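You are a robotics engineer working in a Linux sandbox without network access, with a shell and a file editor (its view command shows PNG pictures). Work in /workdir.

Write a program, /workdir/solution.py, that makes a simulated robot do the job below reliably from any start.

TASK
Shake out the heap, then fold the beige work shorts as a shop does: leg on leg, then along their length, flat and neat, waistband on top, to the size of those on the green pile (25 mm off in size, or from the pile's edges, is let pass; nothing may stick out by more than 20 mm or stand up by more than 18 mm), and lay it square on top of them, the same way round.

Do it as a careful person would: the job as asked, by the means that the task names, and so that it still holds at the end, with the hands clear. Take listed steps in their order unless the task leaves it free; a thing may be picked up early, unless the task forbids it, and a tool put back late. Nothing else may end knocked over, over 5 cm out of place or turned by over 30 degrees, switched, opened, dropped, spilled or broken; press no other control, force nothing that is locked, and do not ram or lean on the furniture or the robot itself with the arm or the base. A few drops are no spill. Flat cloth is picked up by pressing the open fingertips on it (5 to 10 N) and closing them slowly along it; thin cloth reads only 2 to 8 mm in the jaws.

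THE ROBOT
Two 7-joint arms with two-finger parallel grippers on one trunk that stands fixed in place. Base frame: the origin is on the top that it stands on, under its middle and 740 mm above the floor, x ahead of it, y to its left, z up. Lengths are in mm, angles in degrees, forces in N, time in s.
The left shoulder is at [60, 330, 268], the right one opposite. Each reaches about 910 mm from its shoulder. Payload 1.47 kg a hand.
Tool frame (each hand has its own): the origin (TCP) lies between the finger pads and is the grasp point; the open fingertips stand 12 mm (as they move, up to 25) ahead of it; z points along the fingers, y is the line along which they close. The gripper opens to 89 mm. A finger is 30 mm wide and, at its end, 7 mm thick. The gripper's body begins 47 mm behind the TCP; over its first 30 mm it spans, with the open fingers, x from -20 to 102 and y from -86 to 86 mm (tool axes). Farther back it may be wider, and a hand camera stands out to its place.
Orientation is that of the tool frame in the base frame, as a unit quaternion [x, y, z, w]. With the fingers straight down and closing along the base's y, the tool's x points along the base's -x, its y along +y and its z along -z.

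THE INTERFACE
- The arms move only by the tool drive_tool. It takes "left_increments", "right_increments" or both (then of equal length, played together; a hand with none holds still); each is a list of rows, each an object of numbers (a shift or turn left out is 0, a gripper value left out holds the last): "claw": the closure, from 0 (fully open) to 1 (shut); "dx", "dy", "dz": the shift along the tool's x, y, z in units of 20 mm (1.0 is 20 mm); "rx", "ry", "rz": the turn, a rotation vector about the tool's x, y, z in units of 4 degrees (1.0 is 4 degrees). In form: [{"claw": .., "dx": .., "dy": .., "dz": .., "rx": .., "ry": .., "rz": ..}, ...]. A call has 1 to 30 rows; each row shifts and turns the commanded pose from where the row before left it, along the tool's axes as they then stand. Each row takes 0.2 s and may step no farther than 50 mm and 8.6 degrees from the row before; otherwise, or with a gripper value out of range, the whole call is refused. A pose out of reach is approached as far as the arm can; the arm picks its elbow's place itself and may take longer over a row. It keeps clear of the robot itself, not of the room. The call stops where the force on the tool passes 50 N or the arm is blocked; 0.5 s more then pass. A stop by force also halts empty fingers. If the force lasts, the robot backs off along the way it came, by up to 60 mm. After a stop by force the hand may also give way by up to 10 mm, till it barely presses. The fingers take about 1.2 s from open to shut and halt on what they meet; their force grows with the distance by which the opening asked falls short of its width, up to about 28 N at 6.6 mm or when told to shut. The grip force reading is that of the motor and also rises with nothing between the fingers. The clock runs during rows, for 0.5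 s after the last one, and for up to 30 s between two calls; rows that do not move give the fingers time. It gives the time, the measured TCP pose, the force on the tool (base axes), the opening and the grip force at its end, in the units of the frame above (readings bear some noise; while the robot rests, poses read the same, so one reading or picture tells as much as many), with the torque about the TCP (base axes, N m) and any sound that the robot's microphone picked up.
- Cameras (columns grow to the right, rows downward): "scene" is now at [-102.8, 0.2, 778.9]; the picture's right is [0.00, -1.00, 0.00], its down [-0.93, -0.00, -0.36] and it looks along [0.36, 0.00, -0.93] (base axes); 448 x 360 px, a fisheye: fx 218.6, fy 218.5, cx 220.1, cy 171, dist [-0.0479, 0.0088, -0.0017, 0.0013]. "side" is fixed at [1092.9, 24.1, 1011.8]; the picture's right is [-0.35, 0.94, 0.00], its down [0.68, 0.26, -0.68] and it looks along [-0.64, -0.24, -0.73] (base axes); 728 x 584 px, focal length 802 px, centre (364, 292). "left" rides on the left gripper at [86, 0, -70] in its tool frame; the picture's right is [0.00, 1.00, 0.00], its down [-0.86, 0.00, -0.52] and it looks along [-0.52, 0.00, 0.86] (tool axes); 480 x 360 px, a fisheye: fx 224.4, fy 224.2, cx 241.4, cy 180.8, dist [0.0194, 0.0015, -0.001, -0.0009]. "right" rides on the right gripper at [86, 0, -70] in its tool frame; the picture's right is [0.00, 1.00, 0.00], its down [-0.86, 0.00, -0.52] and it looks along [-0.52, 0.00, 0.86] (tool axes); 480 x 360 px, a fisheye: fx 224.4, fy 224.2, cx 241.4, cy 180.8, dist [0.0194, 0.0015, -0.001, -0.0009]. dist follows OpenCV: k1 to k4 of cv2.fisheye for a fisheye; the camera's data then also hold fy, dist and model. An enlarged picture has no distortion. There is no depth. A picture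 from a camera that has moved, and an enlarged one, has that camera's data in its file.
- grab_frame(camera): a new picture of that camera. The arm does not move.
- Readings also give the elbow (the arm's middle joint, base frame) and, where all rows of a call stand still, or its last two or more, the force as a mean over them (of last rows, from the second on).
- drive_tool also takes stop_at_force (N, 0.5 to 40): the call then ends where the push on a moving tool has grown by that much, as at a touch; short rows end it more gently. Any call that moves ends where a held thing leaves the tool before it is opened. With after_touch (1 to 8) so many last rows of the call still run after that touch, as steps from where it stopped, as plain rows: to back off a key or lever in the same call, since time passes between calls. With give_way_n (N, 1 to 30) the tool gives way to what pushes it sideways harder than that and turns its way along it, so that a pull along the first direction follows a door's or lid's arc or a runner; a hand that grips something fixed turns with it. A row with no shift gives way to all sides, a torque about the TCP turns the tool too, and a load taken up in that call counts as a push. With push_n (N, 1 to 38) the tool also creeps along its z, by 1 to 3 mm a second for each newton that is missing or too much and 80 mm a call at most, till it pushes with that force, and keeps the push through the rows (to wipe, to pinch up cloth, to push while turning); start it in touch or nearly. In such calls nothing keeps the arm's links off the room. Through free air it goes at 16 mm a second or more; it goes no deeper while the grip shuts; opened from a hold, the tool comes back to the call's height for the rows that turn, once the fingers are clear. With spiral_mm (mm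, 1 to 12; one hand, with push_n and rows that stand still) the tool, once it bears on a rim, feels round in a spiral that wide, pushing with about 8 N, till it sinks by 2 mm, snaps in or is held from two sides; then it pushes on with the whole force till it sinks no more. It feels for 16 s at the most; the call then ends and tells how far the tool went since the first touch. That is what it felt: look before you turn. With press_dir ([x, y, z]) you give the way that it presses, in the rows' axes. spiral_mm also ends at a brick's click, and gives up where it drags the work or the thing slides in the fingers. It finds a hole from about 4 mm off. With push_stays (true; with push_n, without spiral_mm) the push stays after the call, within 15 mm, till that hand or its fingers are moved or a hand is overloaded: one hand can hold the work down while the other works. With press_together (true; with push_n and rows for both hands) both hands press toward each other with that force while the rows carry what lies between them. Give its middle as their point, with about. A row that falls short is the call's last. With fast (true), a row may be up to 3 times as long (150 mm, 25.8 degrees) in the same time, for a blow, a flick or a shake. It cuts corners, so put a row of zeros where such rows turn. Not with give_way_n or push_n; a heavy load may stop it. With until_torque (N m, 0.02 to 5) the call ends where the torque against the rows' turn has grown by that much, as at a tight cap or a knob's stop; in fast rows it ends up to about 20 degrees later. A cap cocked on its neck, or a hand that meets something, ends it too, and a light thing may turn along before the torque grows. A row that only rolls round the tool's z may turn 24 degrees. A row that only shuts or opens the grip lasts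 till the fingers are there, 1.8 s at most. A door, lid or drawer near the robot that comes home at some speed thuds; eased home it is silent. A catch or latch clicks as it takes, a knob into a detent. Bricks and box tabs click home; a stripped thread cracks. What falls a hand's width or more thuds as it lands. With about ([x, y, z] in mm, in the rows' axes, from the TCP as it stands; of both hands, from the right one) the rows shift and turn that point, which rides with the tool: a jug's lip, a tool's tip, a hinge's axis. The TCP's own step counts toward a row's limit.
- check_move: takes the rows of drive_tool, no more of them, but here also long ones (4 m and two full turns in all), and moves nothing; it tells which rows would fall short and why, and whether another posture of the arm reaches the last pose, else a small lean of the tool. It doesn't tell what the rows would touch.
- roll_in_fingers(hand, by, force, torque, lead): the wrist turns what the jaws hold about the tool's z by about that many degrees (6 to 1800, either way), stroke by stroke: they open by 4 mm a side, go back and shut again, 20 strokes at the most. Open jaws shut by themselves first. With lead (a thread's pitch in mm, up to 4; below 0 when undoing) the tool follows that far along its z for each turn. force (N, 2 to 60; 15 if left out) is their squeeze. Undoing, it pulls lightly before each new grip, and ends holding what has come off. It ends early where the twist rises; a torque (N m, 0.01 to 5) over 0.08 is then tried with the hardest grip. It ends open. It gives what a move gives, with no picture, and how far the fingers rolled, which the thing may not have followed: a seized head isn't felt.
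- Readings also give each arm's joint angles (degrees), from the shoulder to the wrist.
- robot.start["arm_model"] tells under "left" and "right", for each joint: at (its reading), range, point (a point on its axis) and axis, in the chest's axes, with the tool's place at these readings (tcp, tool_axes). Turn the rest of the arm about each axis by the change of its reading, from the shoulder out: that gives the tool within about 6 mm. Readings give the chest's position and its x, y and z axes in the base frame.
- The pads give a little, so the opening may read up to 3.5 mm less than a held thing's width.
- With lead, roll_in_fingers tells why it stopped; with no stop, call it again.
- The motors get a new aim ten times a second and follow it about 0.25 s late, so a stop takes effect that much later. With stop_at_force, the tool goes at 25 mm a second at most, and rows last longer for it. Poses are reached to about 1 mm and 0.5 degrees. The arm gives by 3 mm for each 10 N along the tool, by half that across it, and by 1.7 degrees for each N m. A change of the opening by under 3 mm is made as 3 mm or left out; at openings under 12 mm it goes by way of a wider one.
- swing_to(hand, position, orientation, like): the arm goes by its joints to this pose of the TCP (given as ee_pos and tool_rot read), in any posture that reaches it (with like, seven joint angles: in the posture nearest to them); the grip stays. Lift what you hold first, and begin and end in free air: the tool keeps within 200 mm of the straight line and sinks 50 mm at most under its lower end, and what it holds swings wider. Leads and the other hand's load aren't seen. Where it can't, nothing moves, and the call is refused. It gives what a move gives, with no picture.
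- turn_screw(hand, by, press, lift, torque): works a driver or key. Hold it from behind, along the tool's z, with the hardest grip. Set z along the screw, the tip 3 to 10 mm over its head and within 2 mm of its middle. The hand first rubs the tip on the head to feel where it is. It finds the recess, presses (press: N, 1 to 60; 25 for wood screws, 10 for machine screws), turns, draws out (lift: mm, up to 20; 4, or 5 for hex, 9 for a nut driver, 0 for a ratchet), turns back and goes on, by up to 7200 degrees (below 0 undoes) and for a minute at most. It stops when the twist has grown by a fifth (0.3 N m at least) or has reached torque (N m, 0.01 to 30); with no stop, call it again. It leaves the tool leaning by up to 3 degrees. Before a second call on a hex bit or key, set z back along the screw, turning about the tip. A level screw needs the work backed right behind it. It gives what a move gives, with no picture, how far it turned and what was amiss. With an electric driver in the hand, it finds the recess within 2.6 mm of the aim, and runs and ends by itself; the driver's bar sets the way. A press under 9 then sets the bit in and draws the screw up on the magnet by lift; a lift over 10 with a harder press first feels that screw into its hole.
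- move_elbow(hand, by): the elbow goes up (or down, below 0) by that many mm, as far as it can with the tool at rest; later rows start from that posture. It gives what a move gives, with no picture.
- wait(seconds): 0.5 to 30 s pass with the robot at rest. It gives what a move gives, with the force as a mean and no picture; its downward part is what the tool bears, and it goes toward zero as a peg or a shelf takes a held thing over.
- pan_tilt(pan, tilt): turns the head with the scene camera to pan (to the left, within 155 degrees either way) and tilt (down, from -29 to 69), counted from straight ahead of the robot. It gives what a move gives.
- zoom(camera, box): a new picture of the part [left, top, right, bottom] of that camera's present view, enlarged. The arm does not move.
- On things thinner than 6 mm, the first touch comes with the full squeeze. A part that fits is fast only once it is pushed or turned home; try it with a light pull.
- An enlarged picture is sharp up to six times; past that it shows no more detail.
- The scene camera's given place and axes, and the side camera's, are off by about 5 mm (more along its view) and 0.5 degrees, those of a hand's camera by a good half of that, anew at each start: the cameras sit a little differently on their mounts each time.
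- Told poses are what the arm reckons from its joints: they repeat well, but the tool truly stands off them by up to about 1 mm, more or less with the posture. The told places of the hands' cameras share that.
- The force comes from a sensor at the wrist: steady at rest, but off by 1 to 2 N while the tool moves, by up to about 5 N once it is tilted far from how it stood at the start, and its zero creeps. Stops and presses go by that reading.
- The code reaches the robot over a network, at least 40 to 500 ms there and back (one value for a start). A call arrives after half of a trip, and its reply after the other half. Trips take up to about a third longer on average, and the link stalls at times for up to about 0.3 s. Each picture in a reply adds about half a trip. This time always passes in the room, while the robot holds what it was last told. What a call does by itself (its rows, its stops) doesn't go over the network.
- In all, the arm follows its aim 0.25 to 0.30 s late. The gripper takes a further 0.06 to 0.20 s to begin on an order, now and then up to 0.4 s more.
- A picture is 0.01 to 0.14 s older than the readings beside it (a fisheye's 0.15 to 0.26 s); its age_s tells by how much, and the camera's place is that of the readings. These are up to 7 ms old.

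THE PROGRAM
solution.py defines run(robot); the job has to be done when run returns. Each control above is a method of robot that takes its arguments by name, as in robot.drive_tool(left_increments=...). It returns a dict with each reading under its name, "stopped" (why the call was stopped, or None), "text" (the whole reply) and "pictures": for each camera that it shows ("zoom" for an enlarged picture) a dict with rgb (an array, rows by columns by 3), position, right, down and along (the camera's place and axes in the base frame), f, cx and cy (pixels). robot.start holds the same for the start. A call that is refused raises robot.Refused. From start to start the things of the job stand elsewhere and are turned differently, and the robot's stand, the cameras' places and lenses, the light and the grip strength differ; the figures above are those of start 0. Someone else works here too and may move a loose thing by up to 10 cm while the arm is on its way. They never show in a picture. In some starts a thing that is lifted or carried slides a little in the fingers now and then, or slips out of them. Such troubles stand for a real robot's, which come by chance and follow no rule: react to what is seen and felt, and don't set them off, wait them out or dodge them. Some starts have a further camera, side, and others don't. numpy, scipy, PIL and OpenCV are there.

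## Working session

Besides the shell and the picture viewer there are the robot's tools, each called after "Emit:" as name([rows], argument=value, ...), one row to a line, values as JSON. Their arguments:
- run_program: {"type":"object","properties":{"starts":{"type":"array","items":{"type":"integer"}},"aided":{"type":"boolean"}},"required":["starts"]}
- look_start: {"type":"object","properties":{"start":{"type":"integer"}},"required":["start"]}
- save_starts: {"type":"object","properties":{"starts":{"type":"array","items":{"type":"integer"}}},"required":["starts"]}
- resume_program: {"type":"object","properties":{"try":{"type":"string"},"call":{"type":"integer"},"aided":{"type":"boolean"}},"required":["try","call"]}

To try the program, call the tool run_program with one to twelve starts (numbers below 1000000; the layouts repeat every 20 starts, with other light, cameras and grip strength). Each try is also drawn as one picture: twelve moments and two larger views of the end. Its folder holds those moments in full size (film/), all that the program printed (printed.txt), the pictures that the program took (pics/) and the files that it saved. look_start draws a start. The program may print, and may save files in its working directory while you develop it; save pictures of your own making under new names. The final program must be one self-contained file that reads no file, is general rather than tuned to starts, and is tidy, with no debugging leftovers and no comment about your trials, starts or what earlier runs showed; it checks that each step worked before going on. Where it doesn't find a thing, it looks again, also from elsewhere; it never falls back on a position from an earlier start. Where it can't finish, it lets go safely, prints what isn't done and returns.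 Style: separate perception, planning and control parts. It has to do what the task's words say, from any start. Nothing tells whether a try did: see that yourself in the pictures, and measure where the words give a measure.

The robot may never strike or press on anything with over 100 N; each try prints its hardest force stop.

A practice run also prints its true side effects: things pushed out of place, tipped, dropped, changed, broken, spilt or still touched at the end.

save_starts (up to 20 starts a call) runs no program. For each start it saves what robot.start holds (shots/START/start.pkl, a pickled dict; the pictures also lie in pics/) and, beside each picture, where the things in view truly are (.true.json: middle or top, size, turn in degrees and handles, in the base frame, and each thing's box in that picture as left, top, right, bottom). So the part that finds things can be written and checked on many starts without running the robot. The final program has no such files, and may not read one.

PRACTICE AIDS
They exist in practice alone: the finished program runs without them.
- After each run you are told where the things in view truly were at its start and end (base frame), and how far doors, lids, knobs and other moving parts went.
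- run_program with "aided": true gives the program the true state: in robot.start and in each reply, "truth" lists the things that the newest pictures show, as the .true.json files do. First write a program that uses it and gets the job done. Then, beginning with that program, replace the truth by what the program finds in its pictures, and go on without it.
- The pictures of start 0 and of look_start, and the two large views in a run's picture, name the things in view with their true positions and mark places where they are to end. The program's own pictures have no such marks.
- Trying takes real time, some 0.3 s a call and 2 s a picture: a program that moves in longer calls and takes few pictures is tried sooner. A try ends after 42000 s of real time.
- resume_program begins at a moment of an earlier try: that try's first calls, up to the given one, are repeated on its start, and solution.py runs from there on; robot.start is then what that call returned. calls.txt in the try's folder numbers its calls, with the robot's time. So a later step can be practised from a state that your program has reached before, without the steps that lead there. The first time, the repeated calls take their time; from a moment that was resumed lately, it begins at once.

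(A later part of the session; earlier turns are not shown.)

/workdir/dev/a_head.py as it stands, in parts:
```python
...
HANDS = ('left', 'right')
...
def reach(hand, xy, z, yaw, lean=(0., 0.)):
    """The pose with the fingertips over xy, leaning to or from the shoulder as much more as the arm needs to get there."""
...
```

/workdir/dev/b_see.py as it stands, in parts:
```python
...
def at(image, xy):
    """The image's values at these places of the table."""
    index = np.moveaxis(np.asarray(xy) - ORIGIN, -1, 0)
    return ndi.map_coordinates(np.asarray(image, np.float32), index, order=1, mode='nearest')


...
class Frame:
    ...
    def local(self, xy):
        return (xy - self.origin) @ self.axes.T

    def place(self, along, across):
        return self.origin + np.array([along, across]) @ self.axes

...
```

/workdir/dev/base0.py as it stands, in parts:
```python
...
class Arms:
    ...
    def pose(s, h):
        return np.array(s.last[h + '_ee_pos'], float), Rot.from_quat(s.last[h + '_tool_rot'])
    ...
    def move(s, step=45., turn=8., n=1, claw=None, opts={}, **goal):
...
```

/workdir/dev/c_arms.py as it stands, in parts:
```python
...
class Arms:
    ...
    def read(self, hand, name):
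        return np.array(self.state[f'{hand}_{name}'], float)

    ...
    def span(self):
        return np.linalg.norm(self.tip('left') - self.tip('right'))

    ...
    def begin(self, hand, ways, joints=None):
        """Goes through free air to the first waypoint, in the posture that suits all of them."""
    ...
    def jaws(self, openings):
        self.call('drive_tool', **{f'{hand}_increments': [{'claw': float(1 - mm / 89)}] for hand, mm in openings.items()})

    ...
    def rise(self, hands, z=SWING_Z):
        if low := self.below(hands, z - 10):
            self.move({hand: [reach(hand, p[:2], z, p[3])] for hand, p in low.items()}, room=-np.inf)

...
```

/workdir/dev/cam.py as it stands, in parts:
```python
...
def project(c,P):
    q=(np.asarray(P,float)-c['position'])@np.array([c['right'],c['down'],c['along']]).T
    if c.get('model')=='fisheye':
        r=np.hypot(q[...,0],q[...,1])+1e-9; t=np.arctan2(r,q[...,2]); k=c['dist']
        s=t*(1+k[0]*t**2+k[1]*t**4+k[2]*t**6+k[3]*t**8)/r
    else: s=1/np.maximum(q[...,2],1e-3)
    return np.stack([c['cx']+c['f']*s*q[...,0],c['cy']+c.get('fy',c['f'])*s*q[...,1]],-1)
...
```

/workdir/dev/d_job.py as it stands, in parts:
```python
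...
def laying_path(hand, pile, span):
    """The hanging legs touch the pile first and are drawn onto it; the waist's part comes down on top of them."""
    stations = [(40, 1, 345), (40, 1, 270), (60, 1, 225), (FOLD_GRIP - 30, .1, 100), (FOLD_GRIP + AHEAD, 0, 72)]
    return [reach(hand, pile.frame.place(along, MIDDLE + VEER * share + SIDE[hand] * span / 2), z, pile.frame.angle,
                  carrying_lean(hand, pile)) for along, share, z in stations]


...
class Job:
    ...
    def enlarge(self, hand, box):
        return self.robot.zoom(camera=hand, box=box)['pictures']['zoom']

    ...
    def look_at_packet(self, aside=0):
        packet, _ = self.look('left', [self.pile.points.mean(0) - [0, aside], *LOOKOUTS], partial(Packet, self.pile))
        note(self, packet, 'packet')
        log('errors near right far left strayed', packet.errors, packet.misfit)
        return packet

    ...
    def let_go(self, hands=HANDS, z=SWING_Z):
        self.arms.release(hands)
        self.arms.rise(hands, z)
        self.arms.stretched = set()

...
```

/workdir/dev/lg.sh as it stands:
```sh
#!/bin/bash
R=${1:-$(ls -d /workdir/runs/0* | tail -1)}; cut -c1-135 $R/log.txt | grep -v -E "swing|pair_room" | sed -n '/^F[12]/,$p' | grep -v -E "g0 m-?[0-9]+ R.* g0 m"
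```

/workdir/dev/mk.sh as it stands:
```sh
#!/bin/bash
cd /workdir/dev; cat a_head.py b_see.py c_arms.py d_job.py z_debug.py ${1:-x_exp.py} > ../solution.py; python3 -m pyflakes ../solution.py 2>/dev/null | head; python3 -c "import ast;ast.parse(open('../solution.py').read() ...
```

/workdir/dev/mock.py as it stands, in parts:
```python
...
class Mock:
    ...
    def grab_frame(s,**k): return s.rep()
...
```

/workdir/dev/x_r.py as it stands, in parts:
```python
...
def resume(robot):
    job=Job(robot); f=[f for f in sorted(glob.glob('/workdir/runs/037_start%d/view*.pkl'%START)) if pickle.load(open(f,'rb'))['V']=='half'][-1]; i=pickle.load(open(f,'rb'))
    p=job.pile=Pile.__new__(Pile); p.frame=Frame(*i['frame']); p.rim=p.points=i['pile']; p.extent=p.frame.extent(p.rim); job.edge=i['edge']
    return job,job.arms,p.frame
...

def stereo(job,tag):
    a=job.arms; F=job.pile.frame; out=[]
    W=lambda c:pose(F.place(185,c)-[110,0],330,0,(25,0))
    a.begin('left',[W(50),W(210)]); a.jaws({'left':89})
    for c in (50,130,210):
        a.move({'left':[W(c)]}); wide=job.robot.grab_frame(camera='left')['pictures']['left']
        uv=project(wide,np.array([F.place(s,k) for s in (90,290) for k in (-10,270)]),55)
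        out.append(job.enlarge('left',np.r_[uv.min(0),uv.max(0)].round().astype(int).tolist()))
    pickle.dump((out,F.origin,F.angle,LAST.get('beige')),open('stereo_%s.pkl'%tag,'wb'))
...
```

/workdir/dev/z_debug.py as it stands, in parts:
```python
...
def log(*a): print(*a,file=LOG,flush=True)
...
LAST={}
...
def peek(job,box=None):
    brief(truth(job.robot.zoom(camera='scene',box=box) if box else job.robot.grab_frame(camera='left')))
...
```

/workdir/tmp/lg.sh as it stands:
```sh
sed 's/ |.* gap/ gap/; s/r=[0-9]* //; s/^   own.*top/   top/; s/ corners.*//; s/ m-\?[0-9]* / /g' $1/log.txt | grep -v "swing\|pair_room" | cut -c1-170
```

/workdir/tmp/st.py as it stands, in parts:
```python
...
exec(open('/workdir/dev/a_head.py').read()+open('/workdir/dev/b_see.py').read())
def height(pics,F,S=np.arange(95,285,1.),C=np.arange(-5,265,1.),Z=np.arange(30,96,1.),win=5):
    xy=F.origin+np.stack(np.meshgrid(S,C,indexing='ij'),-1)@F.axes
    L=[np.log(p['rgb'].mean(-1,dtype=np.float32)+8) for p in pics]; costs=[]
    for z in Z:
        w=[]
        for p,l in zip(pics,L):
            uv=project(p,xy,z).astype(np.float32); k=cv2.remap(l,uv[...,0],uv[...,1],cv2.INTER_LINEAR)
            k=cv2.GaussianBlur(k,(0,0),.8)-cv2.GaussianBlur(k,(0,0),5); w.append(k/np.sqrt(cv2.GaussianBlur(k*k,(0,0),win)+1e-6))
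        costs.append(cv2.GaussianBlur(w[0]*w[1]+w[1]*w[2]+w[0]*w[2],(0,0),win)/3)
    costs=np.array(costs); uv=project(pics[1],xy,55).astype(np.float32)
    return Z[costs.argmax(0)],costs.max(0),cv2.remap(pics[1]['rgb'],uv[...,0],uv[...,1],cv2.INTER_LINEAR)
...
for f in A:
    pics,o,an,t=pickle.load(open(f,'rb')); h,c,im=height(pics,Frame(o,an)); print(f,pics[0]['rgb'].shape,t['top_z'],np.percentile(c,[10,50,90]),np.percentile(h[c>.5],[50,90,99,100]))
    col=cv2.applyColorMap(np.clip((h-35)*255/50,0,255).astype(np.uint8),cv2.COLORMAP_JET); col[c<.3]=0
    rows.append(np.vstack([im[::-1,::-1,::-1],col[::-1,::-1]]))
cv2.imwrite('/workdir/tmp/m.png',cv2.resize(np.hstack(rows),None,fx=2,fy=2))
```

Emit:
resume_program(try="037_start102", call=180, aided=true)

```text
start 102: the program ran to its end; ended at 386 s after 58 calls; force stops 0; side effects: none; picture: runs/045_start102/film.png
truly, at the start (base frame, mm): beige work shorts middle [338.0, -270.0, 30.0], its own corners (two of the hem, then the upper outer ends) [[388.0, -273.0, 1.0], [369.0, -163.0, 1.0], [251.0, -155.0, 4.0], [244.0, -299.0, 3.0]], the middle of its top edge [304.0, -193.0, 1.0], 19% lying open
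truly, at the end (base frame, mm): beige work shorts middle [399.0, 421.0, 44.0], its own corners (two of the hem, then the upper outer ends) [[343.0, 561.0, 34.0], [303.0, 574.0, 36.0], [267.0, 497.0, 38.0], [260.0, 446.0, 44.0]], the middle of its top edge [275.0, 308.0, 33.0], 31% lying open
```

Emit:
resume_program(try="037_start114", call=219, aided=true)

```text
start 114: the program ran to its end; ended at 484 s after 58 calls; force stops 0; side effects: none; picture: runs/046_start114/film.png
truly, at the start (base frame, mm): beige work shorts middle [471.0, -200.0, 30.0], its own corners (two of the hem, then the upper outer ends) [[519.0, -214.0, 1.0], [528.0, -103.0, 1.0], [415.0, -67.0, 4.0], [374.0, -205.0, 3.0]], the middle of its top edge [458.0, -117.0, 1.0], 19% lying open
truly, at the end (base frame, mm): beige work shorts middle [426.0, 440.0, 44.0], its own corners (two of the hem, then the upper outer ends) [[382.0, 590.0, 34.0], [337.0, 592.0, 41.0], [373.0, 486.0, 41.0], [289.0, 467.0, 51.0]], the middle of its top edge [298.0, 324.0, 35.0], 31% lying open
```

```bash
cd /workdir; for r in 045_start102 046_start114; do sh tmp/lg.sh runs/$r | head -7;  sh tmp/lg.sh runs/$r | grep -v "^t=" | tr '\n' ' '; done; python3 tmp/st.py runs/04[56]_start*/stereo_?.pkl; python3 -c "
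import cv2; im=cv2.imread('tmp/m.png'); cv2.imwrite('tmp/m.png',cv2.resize(im,None,fx=.75,fy=.75))"
```

```text
t=295.2 drive L[284, 533, 346, 3, 2, -50] F[ 0.3 -0.5 -2.3] w4.0 g28 R[295, 285, 345, 2, -1, 30] F[-0.4 -0.5 -1.1] w9.5 g22  gap 178
t=296.6 drive L[284, 542, 345, 3, 2, -50] F[ 0.4 -2.3 -2.5] w4.0 g29 R[294, 287, 345, 2, -1, 30] F[-0.6  1.4 -1.1] w9.5 g22 stopped in row 2 (left hand): the force on the
span 222.80526872679897 220.1237553919626
t=300.6 drive L[472, 529, 72, 3, 2, -50] F[-0.1 -0.7  0. ] w4.0 g28 R[484, 278, 72, 2, -1, 30] F[-1.4  0.5  0.1] w9.5 g22  gap 182
t=301.9 drive L[472, 529, 73, 3, 2, -50] F[ 0.2 -0.4 -0.6] w18.0 g0 R[484, 278, 72, 2, -1, 30] F[-0.3 -0.6 -0.1] w17.5 g0  gap 183
t=303.4 drive L[470, 582, 118, 3, 2, -50] F[ 0.1 -0.8 -1.3] w18.0 g0 R[484, 243, 133, 2, -1, 30] F[-0.1 -0.7 -0.1] w17.5 g0  gap 240
t=304.6 drive L[470, 583, 118, 3, 2, -50] F[ 0.3 -0.5 -1.2] w40.0 g0 R[485, 242, 133, 2, -1, 30] F[-0.1 -0.8 -0.1] w39.5 g0  gap 242
span 222.80526872679897 220.1237553919626 VIEW 1 packet t=316    top 83.0 errors near right far left strayed [-5.6 -0.6 -2.2  4.5  0. ] 5.588566619576287    top 85.0    top 82.0    top 82.0    top 82.0    top 82.0    top 73.0    top 70.0    top 70.0 VIEW 2 packet t=384    top 70.0 errors near right far left strayed [-3.7  1.9  1.7  4.5  0. ] 5.4265448088110215 t=393.3 drive L[326, 556, 345, -1, 0, -50] F[ 0.1 -0.6 -0.4] w4.8 g28 R[322, 317, 345, 0, 0, 30] F[ 0.4  1.3 -0.4] w2.3 g28  gap 170
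t=394.7 drive L[325, 566, 344, -1, 0, -50] F[ 0.4 -1.9  0.1] w4.8 g28 R[322, 318, 345, 0, 0, 30] F[ 0.5  2.9 -0.6] w2.3 g28 stopped in row 3 (left hand): the force on the
span 213.32768963771662 211.98671620270073
t=398.6 drive L[514, 543, 73, -1, 0, -50] F[-0.8 -1.6  3.4] w4.8 g28 R[511, 299, 73, 0, 0, 30] F[-0.2  2.3  1.6] w2.3 g28  gap 174
t=399.8 drive L[514, 544, 73, -1, 0, -50] F[-0.3 -0.1  3.5] w17.9 g0 R[511, 299, 72, 0, 0, 30] F[0.1 0.8 0.5] w17.6 g0  gap 174
t=401.2 drive L[515, 597, 118, -1, 0, -50] F[ 0.4 -0.2  1.2] w17.9 g0 R[510, 264, 132, 0, 0, 30] F[0.1 0.9 0.6] w17.6 g0  gap 238
t=402.7 drive L[515, 597, 118, -1, 0, -50] F[ 0.4 -0.1  1.3] w40.0 g0 R[511, 264, 133, 0, 0, 30] F[0.5 1.  0.8] w39.6 g0  gap 238
span 213.32768963771662 211.98671620270073 VIEW 1 packet t=414    top 83.0 errors near right far left strayed [-5.8  2.2 -7.   3.9  0. ] 6.996486951173665    top 85.0    top 80.0    top 72.0    top 74.0    top 73.0    top 73.0    top 72.0    top 72.0 VIEW 2 packet t=483    top 72.0 errors near right far left strayed [-10.8   7.3  -4.3   3.9   0. ] 10.838551089663897 runs/045_start102/stereo_a.pkl (480, 480, 3) 83.0 [0.39147474 0.72608337 1.0308754 ] [64. 79. 94. 95.]
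runs/045_start102/stereo_b.pkl (480, 480, 3) 70.0 [0.45631685 0.75365707 1.03938038] [55. 68. 95. 95.]
runs/046_start114/stereo_a.pkl (480, 480, 3) 83.0 [0.43774778 0.76891929 1.03866893] [57. 75. 95. 95.]
runs/046_start114/stereo_b.pkl (480, 480, 3) 72.0 [0.4856759  0.78548646 1.038952  ] [49. 62. 95. 95.]
```

View /workdir/tmp/m.png

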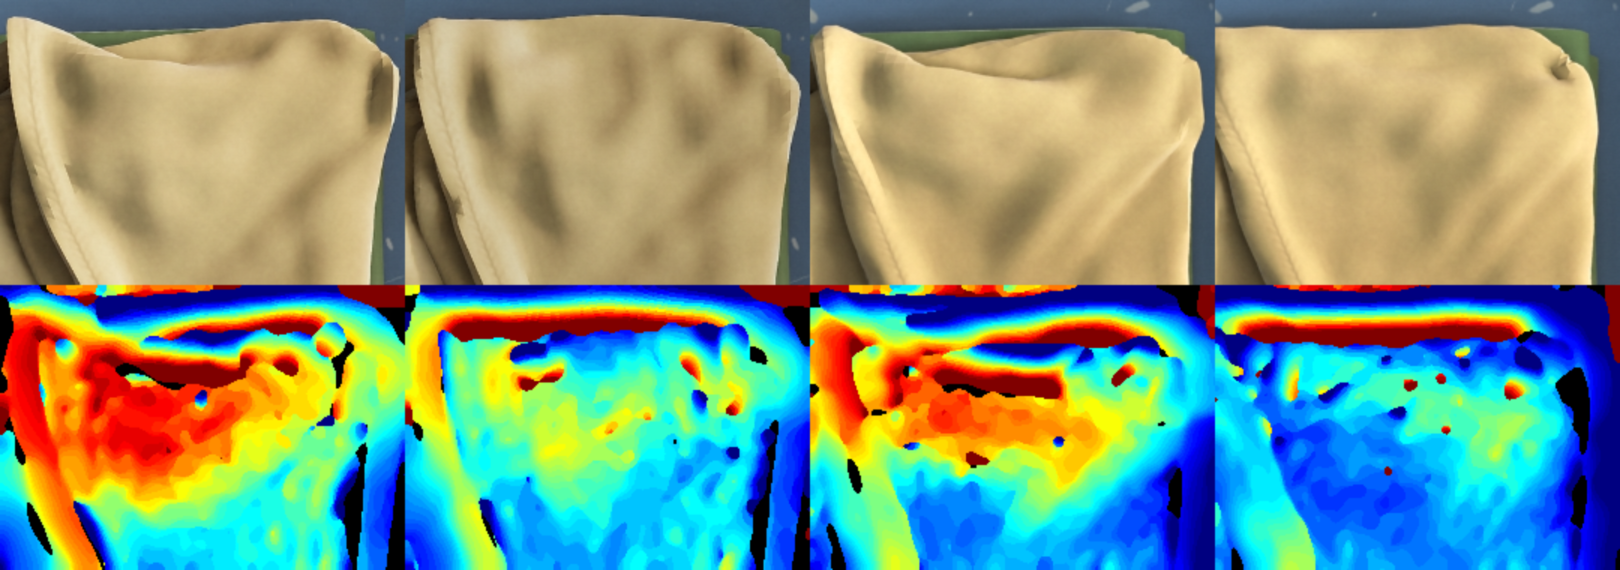

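```bash
cd /workdir; python3 - <<'E'
s=open('dev/x_r.py').read()
s=s[:s.index('def stereo')]
s+='''
def grain(picture, xy, z):
    uv = project(picture, xy, z).astype(np.float32)
    light = np.log(cv2.remap(picture['rgb'], uv[..., 0], uv[..., 1], cv2.INTER_LINEAR).mean(-1, dtype=np.float32) + 8)
    fine = cv2.GaussianBlur(light, (0, 0), .8) - cv2.GaussianBlur(light, (0, 0), 5)
    return fine / np.sqrt(cv2.GaussianBlur(fine ** 2, (0, 0), 5) + 1e-6)
def stereo(job,packet,tag):
    a=job.arms; F=job.pile.frame; out=[]
    W=lambda s,c:pose(F.place(s,c)-[75,0],340,0,(25,0))
    V=[W(190,55),W(190,195),W(80,125)]
    a.begin('left',V); a.jaws({'left':89})
    for v in V:
        a.move({'left':[v]}); wide=job.robot.grab_frame(camera='left')['pictures']['left']
        uv=project(wide,np.array([F.place(s,k) for s in (0,285) for k in (-5,275)]),55)
        out.append(job.enlarge('left',np.r_[uv.min(0),uv.max(0)].round().astype(int).tolist()))
    pickle.dump((out,F.origin,F.angle,LAST.get('beige'),packet.rim),open('stereo_%s.pkl'%tag,'wb'))
    xy=F.origin+np.stack(np.meshgrid(np.arange(-5,290.),np.arange(-5,280.),indexing='ij'),-1)@F.axes; Z=np.arange(30.,96); sc=[]
    for z in Z:
        w=[grain(p,xy,z) for p in out]; sc.append(cv2.GaussianBlur(w[0]*w[1]+w[1]*w[2]+w[0]*w[2],(0,0),6)/3)
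    good=(np.max(sc,0)>.5)&(at(ndi.distance_transform_edt(packet.cloth),xy)>6); h=Z[np.argmax(sc,0)]
    flat=np.median(h[good]); h=cv2.GaussianBlur(ndi.median_filter(np.where(good,h-flat,0),9),(0,0),2); humps=[]
    while h.max()>10 and len(humps)<12:
        i=np.unravel_index(h.argmax(),h.shape); humps.append(xy[i]); log('hump',F.local(xy[i]),h.max()); h[np.linalg.norm(xy-xy[i],axis=-1)<22]=0
    log('flat',flat); return humps
def vpats(job,places,z0=62):
    a=job.arms; F=job.pile.frame
    P=lambda xy,z: reach('left',xy,z,F.angle+90)
    a.begin('left',[P(places[0],200),P(F.place(260,250),58),P(F.place(20,20),58)]); a.jaws({'left':0})
    for k in range(0,len(places),4):
        try: a.move({'left':[P(xy,z) for xy in places[k:k+4] for z in (z0+49,z0+49,z0,z0,z0,z0+49,z0+49)]},step=49.9)
        except Setback as e: log('HARD',e); a.rise(['left'])
        if k%8==4: peek(job)
    a.rise(['left'],220); peek(job)
def _run(robot):
    job,a,F=resume(robot); pile=job.pile; a.holding={h:None for h in HANDS}; a.stretched={'right'}; span=a.span()
    a.move({h:laying_path(h,pile,span)[1:] for h in HANDS},step=25)
    job.let_go(z=220); p=job.look_at_packet(); stereo(job,p,'a'); near,right,far,_=p.extent; places=[]
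    for i,al in enumerate([near+25,near+75,far-150,far-115,far-88,far-62,far-36,far-10]):
        places+=[F.place(al,right+c) for c in np.linspace(18,np.interp(al,(near,far-50),(160,243)),4 if i<2 else 5 if i<4 else 6)][::(-1)**i]
    vpats(job,places); p=job.look_at_packet(); humps=stereo(job,p,'b')
    if humps: vpats(job,sorted(humps,key=lambda k:k[0])); p=job.look_at_packet(); stereo(job,p,'c')
'''
open('dev/x_r.py','w').write(s)
s=open('tmp/st.py').read().replace("np.arange(95,285,1.)","np.arange(-5,290,1.)").replace("np.arange(-5,265,1.)","np.arange(-5,280,1.)").replace("pics,o,an,t=","pics,o,an,t,rim=").replace("fx=2,fy=2","fx=min(1.5,5.8/len(A)),fy=min(1.5,5.8/len(A))")
open('tmp/st.py','w').write(s)
E
dev/mk.sh x_r.py
```

```text
(no output)
```

Emit:
resume_program(try="037_start102", call=180, aided=true)

```text
start 102: the program ran to its end; ended at 460 s after 82 calls; force stops 0; side effects: none; picture: runs/047_start102/film.png
truly, at the start (base frame, mm): beige work shorts middle [338.0, -270.0, 30.0], its own corners (two of the hem, then the upper outer ends) [[388.0, -273.0, 1.0], [369.0, -163.0, 1.0], [251.0, -155.0, 4.0], [244.0, -299.0, 3.0]], the middle of its top edge [304.0, -193.0, 1.0], 19% lying open
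truly, at the end (base frame, mm): beige work shorts middle [399.0, 420.0, 43.0], its own corners (two of the hem, then the upper outer ends) [[345.0, 562.0, 34.0], [309.0, 576.0, 36.0], [266.0, 497.0, 38.0], [257.0, 441.0, 39.0]], the middle of its top edge [273.0, 308.0, 34.0], 31% lying open; folded green shorts middle [390.0, 431.0, 24.0], turned 95.0 degrees; folded green shorts middle [397.0, 430.0, 8.0], turned 92.0 degrees; duster middle [116.0, 554.0, 19.0], its own corners [[198.0, 500.0, 4.0], [130.0, 561.0, 1.0], [146.0, 602.0, 25.0], [34.0, 445.0, 2.0]], 28% lying open
```

Emit:
resume_program(try="037_start114", call=219, aided=true)

```text
start 114: the program ran to its end; ended at 558 s after 80 calls; force stops 0; side effects: none; picture: runs/048_start114/film.png
truly, at the start (base frame, mm): beige work shorts middle [471.0, -200.0, 30.0], its own corners (two of the hem, then the upper outer ends) [[519.0, -214.0, 1.0], [528.0, -103.0, 1.0], [415.0, -67.0, 4.0], [374.0, -205.0, 3.0]], the middle of its top edge [458.0, -117.0, 1.0], 19% lying open
truly, at the end (base frame, mm): beige work shorts middle [427.0, 441.0, 43.0], its own corners (two of the hem, then the upper outer ends) [[383.0, 590.0, 34.0], [327.0, 586.0, 31.0], [373.0, 487.0, 40.0], [285.0, 467.0, 42.0]], the middle of its top edge [297.0, 319.0, 33.0], 32% lying open; folded green shorts middle [424.0, 453.0, 24.0], turned 92.0 degrees; folded green shorts middle [432.0, 455.0, 8.0], turned 89.0 degrees; duster middle [166.0, 554.0, 19.0], its own corners [[248.0, 499.0, 4.0], [180.0, 561.0, 1.0], [196.0, 603.0, 25.0], [84.0, 445.0, 2.0]], 28% lying open
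```

```bash
cd /workdir; for r in 047_start102 048_start114; do sh tmp/lg.sh runs/$r | grep -v "^t=" | sed 's/\(\.[0-9]\)[0-9]*/\1/g' | tr '\n' ' '; echo; done; python3 tmp/st.py runs/04[78]_start*/stereo_?.pkl
```

```text
VIEW 1 packet t=310    top 79.0 errors near right far left strayed [-4.3  1.7  0.3  1.8  0. ] 4.6 hump [108. 279.] 38.9 hump [223. 193.] 21.6 hump [248. 243.] 21.6 hump [177. 185.] 20.6 hump [221. 240.] 20.4 hump [201. 190.] 20.3 hump [175. 163.] 18.9 hump [199. 238.] 18.8 hump [143. 220.] 17.9 hump [173. 227.] 17.9 hump [196. 155.] 17.8 hump [121. 215.] 17.5 flat 55.0    top 79.0    top 80.0    top 76.0    top 72.0    top 66.0    top 66.0 VIEW 2 packet t=405    top 66.0 errors near right far left strayed [-4.8  0.9 -0.1  2.1  0. ] 4.8 hump [103. 279.] 42.7 hump [143. 279.] 42.6 hump [205. 202.] 15.6 hump [225.  62.] 15.1 hump [221.  38.] 14.9 hump [226. 195.] 12.2 hump [217. 169.] 11.8 hump [167. 168.] 10.9 hump [203.  65.] 10.2 hump [195. 182.] 10.1 flat 52.0    top 63.0    top 63.0 VIEW 3 packet t=449    top 63.0 errors near right far left strayed [-5.   0.8 -0.5  3.   0. ] 5.0 hump [105. 279.] 26.4 hump [146. 279.] 22.6 hump [196. 203.] 13.3 hump [218. 202.] 11.5 hump [210. 179.] 10.9 hump [198. 250.] 10.9 hump [178. 240.] 10.9 hump [220. 254.] 10.4 hump [219.  67.] 10.4 flat 51.0 
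VIEW 1 packet t=408    top 84.0 errors near right far left strayed [-6.4  5.5  1.6  3.6  0. ] 8.0 hump [203. 231.] 25.1 hump [224. 238.] 24.3 hump [156. 279.] 24.2 hump [228. 148.] 19.3 hump [222.  87.] 18.7 hump [241. 252.] 18.5 hump [181. 234.] 18.2 hump [228. 126.] 17.8 hump [19. 73.] 16.1 hump [205. 182.] 15.9 hump [201. 160.] 14.9 hump [218. 207.] 14.2 flat 56.0    top 84.0    top 83.0    top 82.0    top 74.0    top 73.0    top 73.0 VIEW 2 packet t=504    top 73.0 errors near right far left strayed [-11.5   5.1   4.1   2.1   0. ] 15.5 hump [ 75. 279.] 42.0 hump [147. 279.] 34.6 hump [ 97. 279.] 33.6 hump [122. 279.] 28.4 hump [204. 211.] 21.6 hump [205. 176.] 19.5 hump [214. 236.] 18.8 hump [194. 247.] 16.9 hump [191. 193.] 15.9 hump [173. 240.] 15.5 hump [225. 166.] 14.3 hump [183. 171.] 13.8 flat 49.0    top 72.0    top 69.0 VIEW 3 packet t=548    top 69.0 errors near right far left strayed [-11.3   6.1   4.2   3.    0. ] 15.5 hump [ 58. 279.] 36.7 hump [150. 279.] 32.9 hump [176. 279.] 25.5 hump [207. 196.] 16.5 hump [183. 228.] 15.4 hump [190. 249.] 14.8 hump [208. 234.] 14.8 hump [218. 172.] 14.4 hump [211. 261.] 13.6 hump [221. 213.] 12.6 hump [168. 245.] 12.6 hump [181. 176.] 11.3 flat 48.0 
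runs/047_start102/stereo_a.pkl (480, 480, 3) 79.0 [0.25223106 0.63642836 0.9266019 ] [53. 71. 77. 95.]
runs/047_start102/stereo_b.pkl (480, 480, 3) 66.0 [0.32085174 0.67128319 0.9522487 ] [51. 60. 74. 95.]
runs/047_start102/stereo_c.pkl (480, 480, 3) 63.0 [0.32489906 0.67588311 0.95464036] [49. 58. 69. 95.]
runs/048_start114/stereo_a.pkl (480, 480, 3) 84.0 [0.23384664 0.64388514 0.95334738] [53. 68. 81. 95.]
runs/048_start114/stereo_b.pkl (480, 480, 3) 73.0 [0.27402192 0.67026192 0.98058935] [48. 60. 78. 95.]
runs/048_start114/stereo_c.pkl (480, 480, 3) 69.0 [0.27089608 0.65568489 0.95572265] [47. 58. 81. 95.]
```

View /workdir/tmp/m.png

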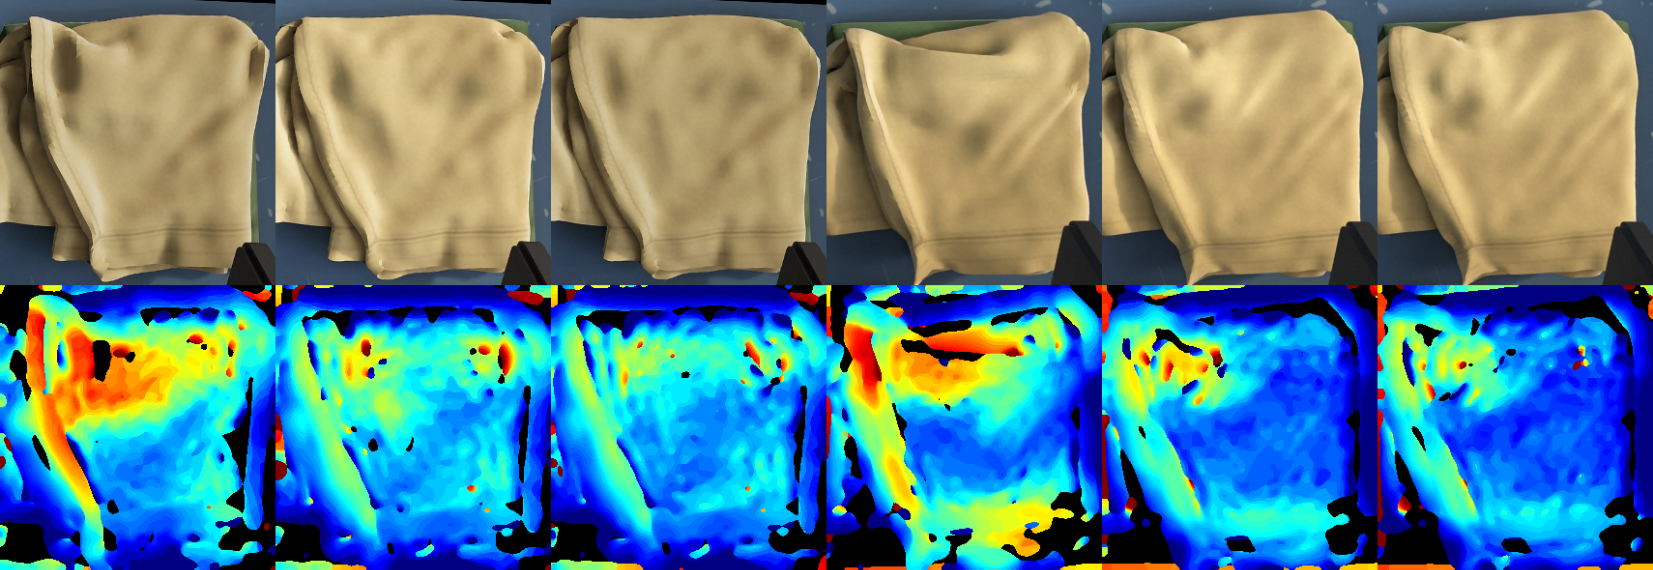

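```bash
cd /workdir; for s in 107 114 116; do echo == $s; grep -v "^t=\|pair_room\|^make_room" runs/037_start$s/log.txt | sed 's/\(\.[0-9]\)[0-9]*/\1/g; s/ corners.*//' | cut -c1-200 | head -$([ $s = 107 ] && echo 70 || echo 32); done
```

```text
== 107
VARY {'post': 1, 'pull': 1}
VIEW 1 survey t=8 -[ 312 -266] w8 a119 B[ 361 -334] w10 a93 -[ 487 -407] w3 a122 -[ 582 -320] w23 a122 -[ 569 -183] w15 a119 -[ 521 -152] w3 a97 A[ 327 -186] w1 a130
   own [[499, -255, 1], [451, -154, 1], [335, -181, 4], [369, -320, 3]] neck [397.0, -201.0, 1.0] open 0.1 top 111.0
pile [341.9 232.8] 1.5 [ -1.   -0.7 273.5 301.7]
first right [ 369.9 -328.4] 121.3 31.3 ease 35.0 20.2
confirm right [ 360.5 -334.1] [3.6 7.5] 25
trail right facing 0
VIEW 2 survey t=66 -[576 -92] w1 a132 -[499 156] w0 a118 -[381  40] w2 a90 A[357 -85] w1 a108
   own [[525, -93, 1], [483, 135, 2], [356, -86, 5], [379, -344, 10]] neck [419.0, -267.0, 2.0] open 0.3 top 59.0
far ends [-13.5 -38.2  -1.5   1.2]
second [357.1 -85.5] 259.4
confirm left [357.1 -85.5] [-3.3  1.3] 25
MISS [('left', Bite(opening=32.0, inset=11.0, sweep=0.0, tilt=0.0, thickness=1.0), array(0.))]
confirm left [353.8 -84.1] [ 0.6 -0.7] 25
span 284.7
trail right facing 90
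VIEW 3 survey t=132 -[558 -78] w2 a132 -[559 -40] w1 a115 -[586  65] w1 a99 -[589 161] w4 a98 h[530 190] w0 a88 -[486 183] w1 a109 A[362  32] w0 a115 -[317  13] w4 a119
   own [[420, -41, 2], [538, 176, 2], [363, 18, 55], [375, -310, 15]] neck [360.0, -134.0, 37.0] open 0.3 top 71.0
far ends [-13.9  -7.7 -26.8 -47.1 -50.7 -46.2  -8.1  -7.7]
trail right facing 180
VIEW 4 survey t=160 -[579 -91] w46 a102 h[572  92] w1 a86
   own [[479, 57, 25], [547, 86, 1], [547, -101, 1], [386, -313, 12]] neck [478.0, -167.0, 2.0] open 0.2 top 89.0
far ends [  8.4 -32. ]
second [579.4 -91.3] 304.4
confirm left [579.4 -91.3] [-8.6 -2.9] 25
MISS [('left', Bite(opening=32.0, inset=11.0, sweep=0.0, tilt=0.0, thickness=1.0), array(0.))]
confirm left [570.8 -94.2] [10.6 16.8] 25
span 334.1
VIEW 5 survey t=234 -[ 246 -262] w8 a118 -[237  98] w4 a105
   own [[694, -338, 11], [715, 147, 10], [249, 64, 20], [240, -231, 10]] neck [220.0, -49.0, 3.0] open 0.8 top 31.0
lay [237.3  98.3] [ 245.7 -261.7] 360.0 [241.5 -81.7] -2.1 31.7 477.5
confirm right [ 245.7 -261.7] [ 2.7 11.6] 25
confirm left [237.3  98.3] [0.7 6.2] 25
span 346.6
VIEW 6 survey t=292 B[ 233 -250] w30 a115 -[228  93] w14 a117
   own [[691, -344, 6], [714, 158, 0], [250, 75, 23], [241, -233, 3]] neck [223.0, -49.0, 2.0] open 0.9 top 32.0
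lay [227.6  93.5] [ 232.8 -249.5] 343.0 [230.2 -78. ] -1.6 15.5 480.9
eases [ 232.8 -249.5] [('right', -63, -70), ('left', -63, 35)]
confirm left [ 232.8 -249.5] [8.7 8. ] 20
trail left averted 180
VIEW 7 survey t=336 -[ 287 -158] w7 a91 -[ 446 -217] w1 a127 -[ 512 -208] w3 a87 -[ 530 -169] w4 a99 h[532 -93] w2 a137
   own [[528, -78, 1], [501, -121, 1], [436, -55, 64], [284, 169, 18]] neck [387.0, 65.0, 34.0] open 0.3 top 64.0
far ends [  9.6 -17.4 -27.4 -21.  -17.2]
second [ 286.8 -157.7] 330.4
confirm right [ 286.8 -157.7] [-4.1  6. ] 25
span 409.9
trail left averted 250
VIEW 8 survey t=386 -[ 348 -234] w2 a120 -[ 479 -251] w3 a117 -[ 532 -169] w1 a121 -[ 523 -132] w8 a113 -[503 -81] w4 a137
   own [[465, -66, 2], [466, -223, 2], [464, -1, 46], [291, 166, 16]] neck [366.0, 81.0, 8.0] open 0.3 top 66.0
far ends [-23.6 -35.3 -26.7 -11.8 -13.7]
trail left averted 0
VIEW 9 survey t=416 -[ 341 -189] w2 a113 -[ 379 -205] w1 a126 h[ 557 -319] w2 a103
   own [[400, -127, 2], [545, -305, 5], [355, -3, 1], [296, 177, 16]] neck [379.0, 114.0, 2.0] open 0.4 top 56.0
far ends [-10.7 -21.  -57.3]
trail left averted 150
VIEW 10 survey t=447 -[ 298 -142] w49 a106 -[ 553 -214] w1 a137 h[ 569 -153] w1 a103 h[585 -85] w1 a122
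   own [[581, -81, 13], [559, -160, 2], [305, -116, 17], [284, 169, 12]] neck [285.0, 14.0, 59.0] open 0.3 top 62.0
far ends [  9.  -43.6 -24.5 -20.2]
second [ 297.9 -141.7] 312.3
confirm right [ 297.9 -141.7] [-7.4 10.2] 25
span 318.9
trail right averted 180
VIEW 11 survey t=505 -[612 -25] w0 a117 h[580 135] w0 a117
   own [[570, 128, 7], [506, 92, 32], [396, -311, 1], [391, -103, 21]] neck [398.0, -213.0, 1.0] open 0.3 top 85.0
far ends [-14.5 -45.1]
trail right averted 250
VIEW 12 survey t=530 -[569 135] w3 a105 -[510 145] w2 a118 B[354 -31] w43 a108
   own [[576, 81, 2], [581, -8, 2], [382, -320, 1], [364, -37, 31]] neck [376.0, -206.0, 2.0] open 0.3 top 61.0
far ends [-40.2 -42.    7.1]
second [353.5 -31.2] 291.8
== 114
VARY {'spread': 'left'}
VIEW 1 survey t=8 B[ 360 -211] w11 a96 -[ 421 -318] w2 a89 -[ 454 -332] w1 a133 -[ 565 -303] w6 a105 -[ 614 -185] w14 a114 -[ 586 -137] w2 a94 -[ 567 -126] w9 a121 A[406 -69] w0 a126 -[ 352 -129] w11 
   own [[519, -214, 1], [528, -103, 1], [415, -67, 4], [374, -205, 3]] neck [458.0, -117.0, 1.0] open 0.1 top 111.0
pile [283.4 298.7] -0.5 [ -0.7  -0.7 273.3 301.5]
first right [ 370.8 -211.3] 89.8 -0.1 ease 35.0 35.0
confirm right [ 359.8 -211.3] [6.  1.7] 25
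trail right facing 0
VIEW 2 survey t=66 -[579  -2] w1 a129 h[491 253] w4 a91 -[366 178] w3 a105 A[349 -61] w8 a110
   own [[510, -50, 1], [471, 242, 2], [349, -61, 5], [380, -340, 9]] neck [421.0, -239.0, 1.0] open 0.4 top 61.0
far ends [-23.3 -55.9 -35.4   6.5]
second [348.6 -61.4] 282.9
confirm left [348.6 -61.4] [1.5 0.7] 25
span 309.2
trail right facing 90
VIEW 3 survey t=113 h[475 265] w1 a83 h[397  44] w3 a138 A[316  29] w31 a93
   own [[415, 34, 1], [484, 263, 2], [318, 24, 33], [366, -317, 15]] neck [332.0, -150.0, 7.0] open 0.4 top 59.0
far ends [-66.  -18.3   7.6]
second [316.1  29. ] 355.4
confirm left [316.1  29. ] [-3.7 -9.5] 25
span 340.6
DROP spread left
SETBACK the left hand has lost the shorts
trail right facing 0
VIEW 4 survey t=172 -[572   7] w0 a130 h[491 270] w2 a79
   own [[508, -41, 2], [485, 261, 13], [423, -144, 4], [387, -343, 3]] neck [393.0, -207.0, 1.0] open 0.3 top 78.0
far ends [-25.2 -61.1]
trail right facing 90
VIEW 5 survey t=202 -[545  28] w6 a133 h[610 231] w1 a109 -[ 301 -157] w6 a136
   own [[493, -5, 2], [594, 229, 2], [350, -87, 3], [364, -315, 20]] neck [308.0, -144.0, 3.0] open 0.3 top 58.0
far ends [-19.6 -67.3 -44.3]
trail right facing 180
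VIEW 6 survey t=228 -[601  86] w2 a95 -[474 159] w1 a122 -[417 121] w1 a113 A[327  13] w25 a113
== 116
VARY {'spread': 'right'}
VIEW 1 survey t=8 B[ 328 -207] w13 a96 -[ 402 -304] w1 a92 -[ 541 -271] w22 a115 -[ 577 -151] w18 a118 -[ 544 -105] w5 a101 h[507 -81] w4 a119 A[357 -59] w1 a129 -[ 310 -126] w15 a116
   own [[488, -193, 1], [482, -82, 1], [366, -62, 4], [343, -204, 3]] neck [415.0, -105.0, 1.0] open 0.1 top 111.0
pile [312.3 303.5] -3.0 [ -0.6  -1.5 275.6 304.4]
first right [ 339.3 -205.5] 96.1 6.1 ease 35.0 35.0
confirm right [ 328.4 -206.6] [ 4.8 -3.9] 25
trail right facing 0
VIEW 2 survey t=61 -[570  28] w0 a133 h[507 260] w4 a73 -[384 216] w4 a111 A[334 -63] w10 a108
   own [[516, -39, 1], [495, 248, 2], [338, -64, 4], [376, -341, 7]] neck [433.0, -223.0, 2.0] open 0.3 top 60.0
far ends [-30.7 -70.8 -45.5   8.6]
second [334.  -62.7] 285.4
confirm left [334.  -62.7] [-2.  -4.2] 25
MISS [('left', Bite(opening=32.0, inset=11.0, sweep=0.0, tilt=0.0, thickness=1.0), array(0.))]
confirm left [332.  -66.9] [ 3.7 -4.9] 25
span 305.9
trail right facing 90
VIEW 3 survey t=138 -[546 -70] w1 a108 -[549 272] w0 a126 h[457 278] w2 a90 -[407  52] w4 a129 A[322  33] w9 a96
   own [[399, 11, 2], [478, 273, 7], [329, 18, 47], [366, -311, 14]] neck [348.0, -132.0, 7.0] open 0.4 top 70.0
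far ends [ -6.7 -77.3 -67.4 -15.7  -2.7]
second [322.1  33.2] 355.0
confirm left [322.1  33.2] [ -6. -16.] 25
span 347.4
DROP spread right
SETBACK the right hand has lost the shorts
trail left averted 180
VIEW 4 survey t=202 -[ 481 -237] w1 a106 -[ 642 -127] w0 a112
   own [[565, -148, 2], [527, -145, 30], [294, 213, 30], [353, 27, 1]] neck [352.0, 79.0, 1.0] open 0.3 top 64.0
far ends [-27.8 -41.7]
trail left averted 250
VIEW 5 survey t=229 B[ 320 -110] w45 a125 -[ 395 -207] w2 a122 -[ 566 -212] w1 a136 -[ 579 -179] w0 a127
   own [[469, -179, 2], [432, -63, 6], [292, 213, 29], [329, -113, 8]] neck [325.0, 57.0, 2.0] open 0.3 top 61.0
far ends [  3.2 -29.2 -53.1 -45.4]
```

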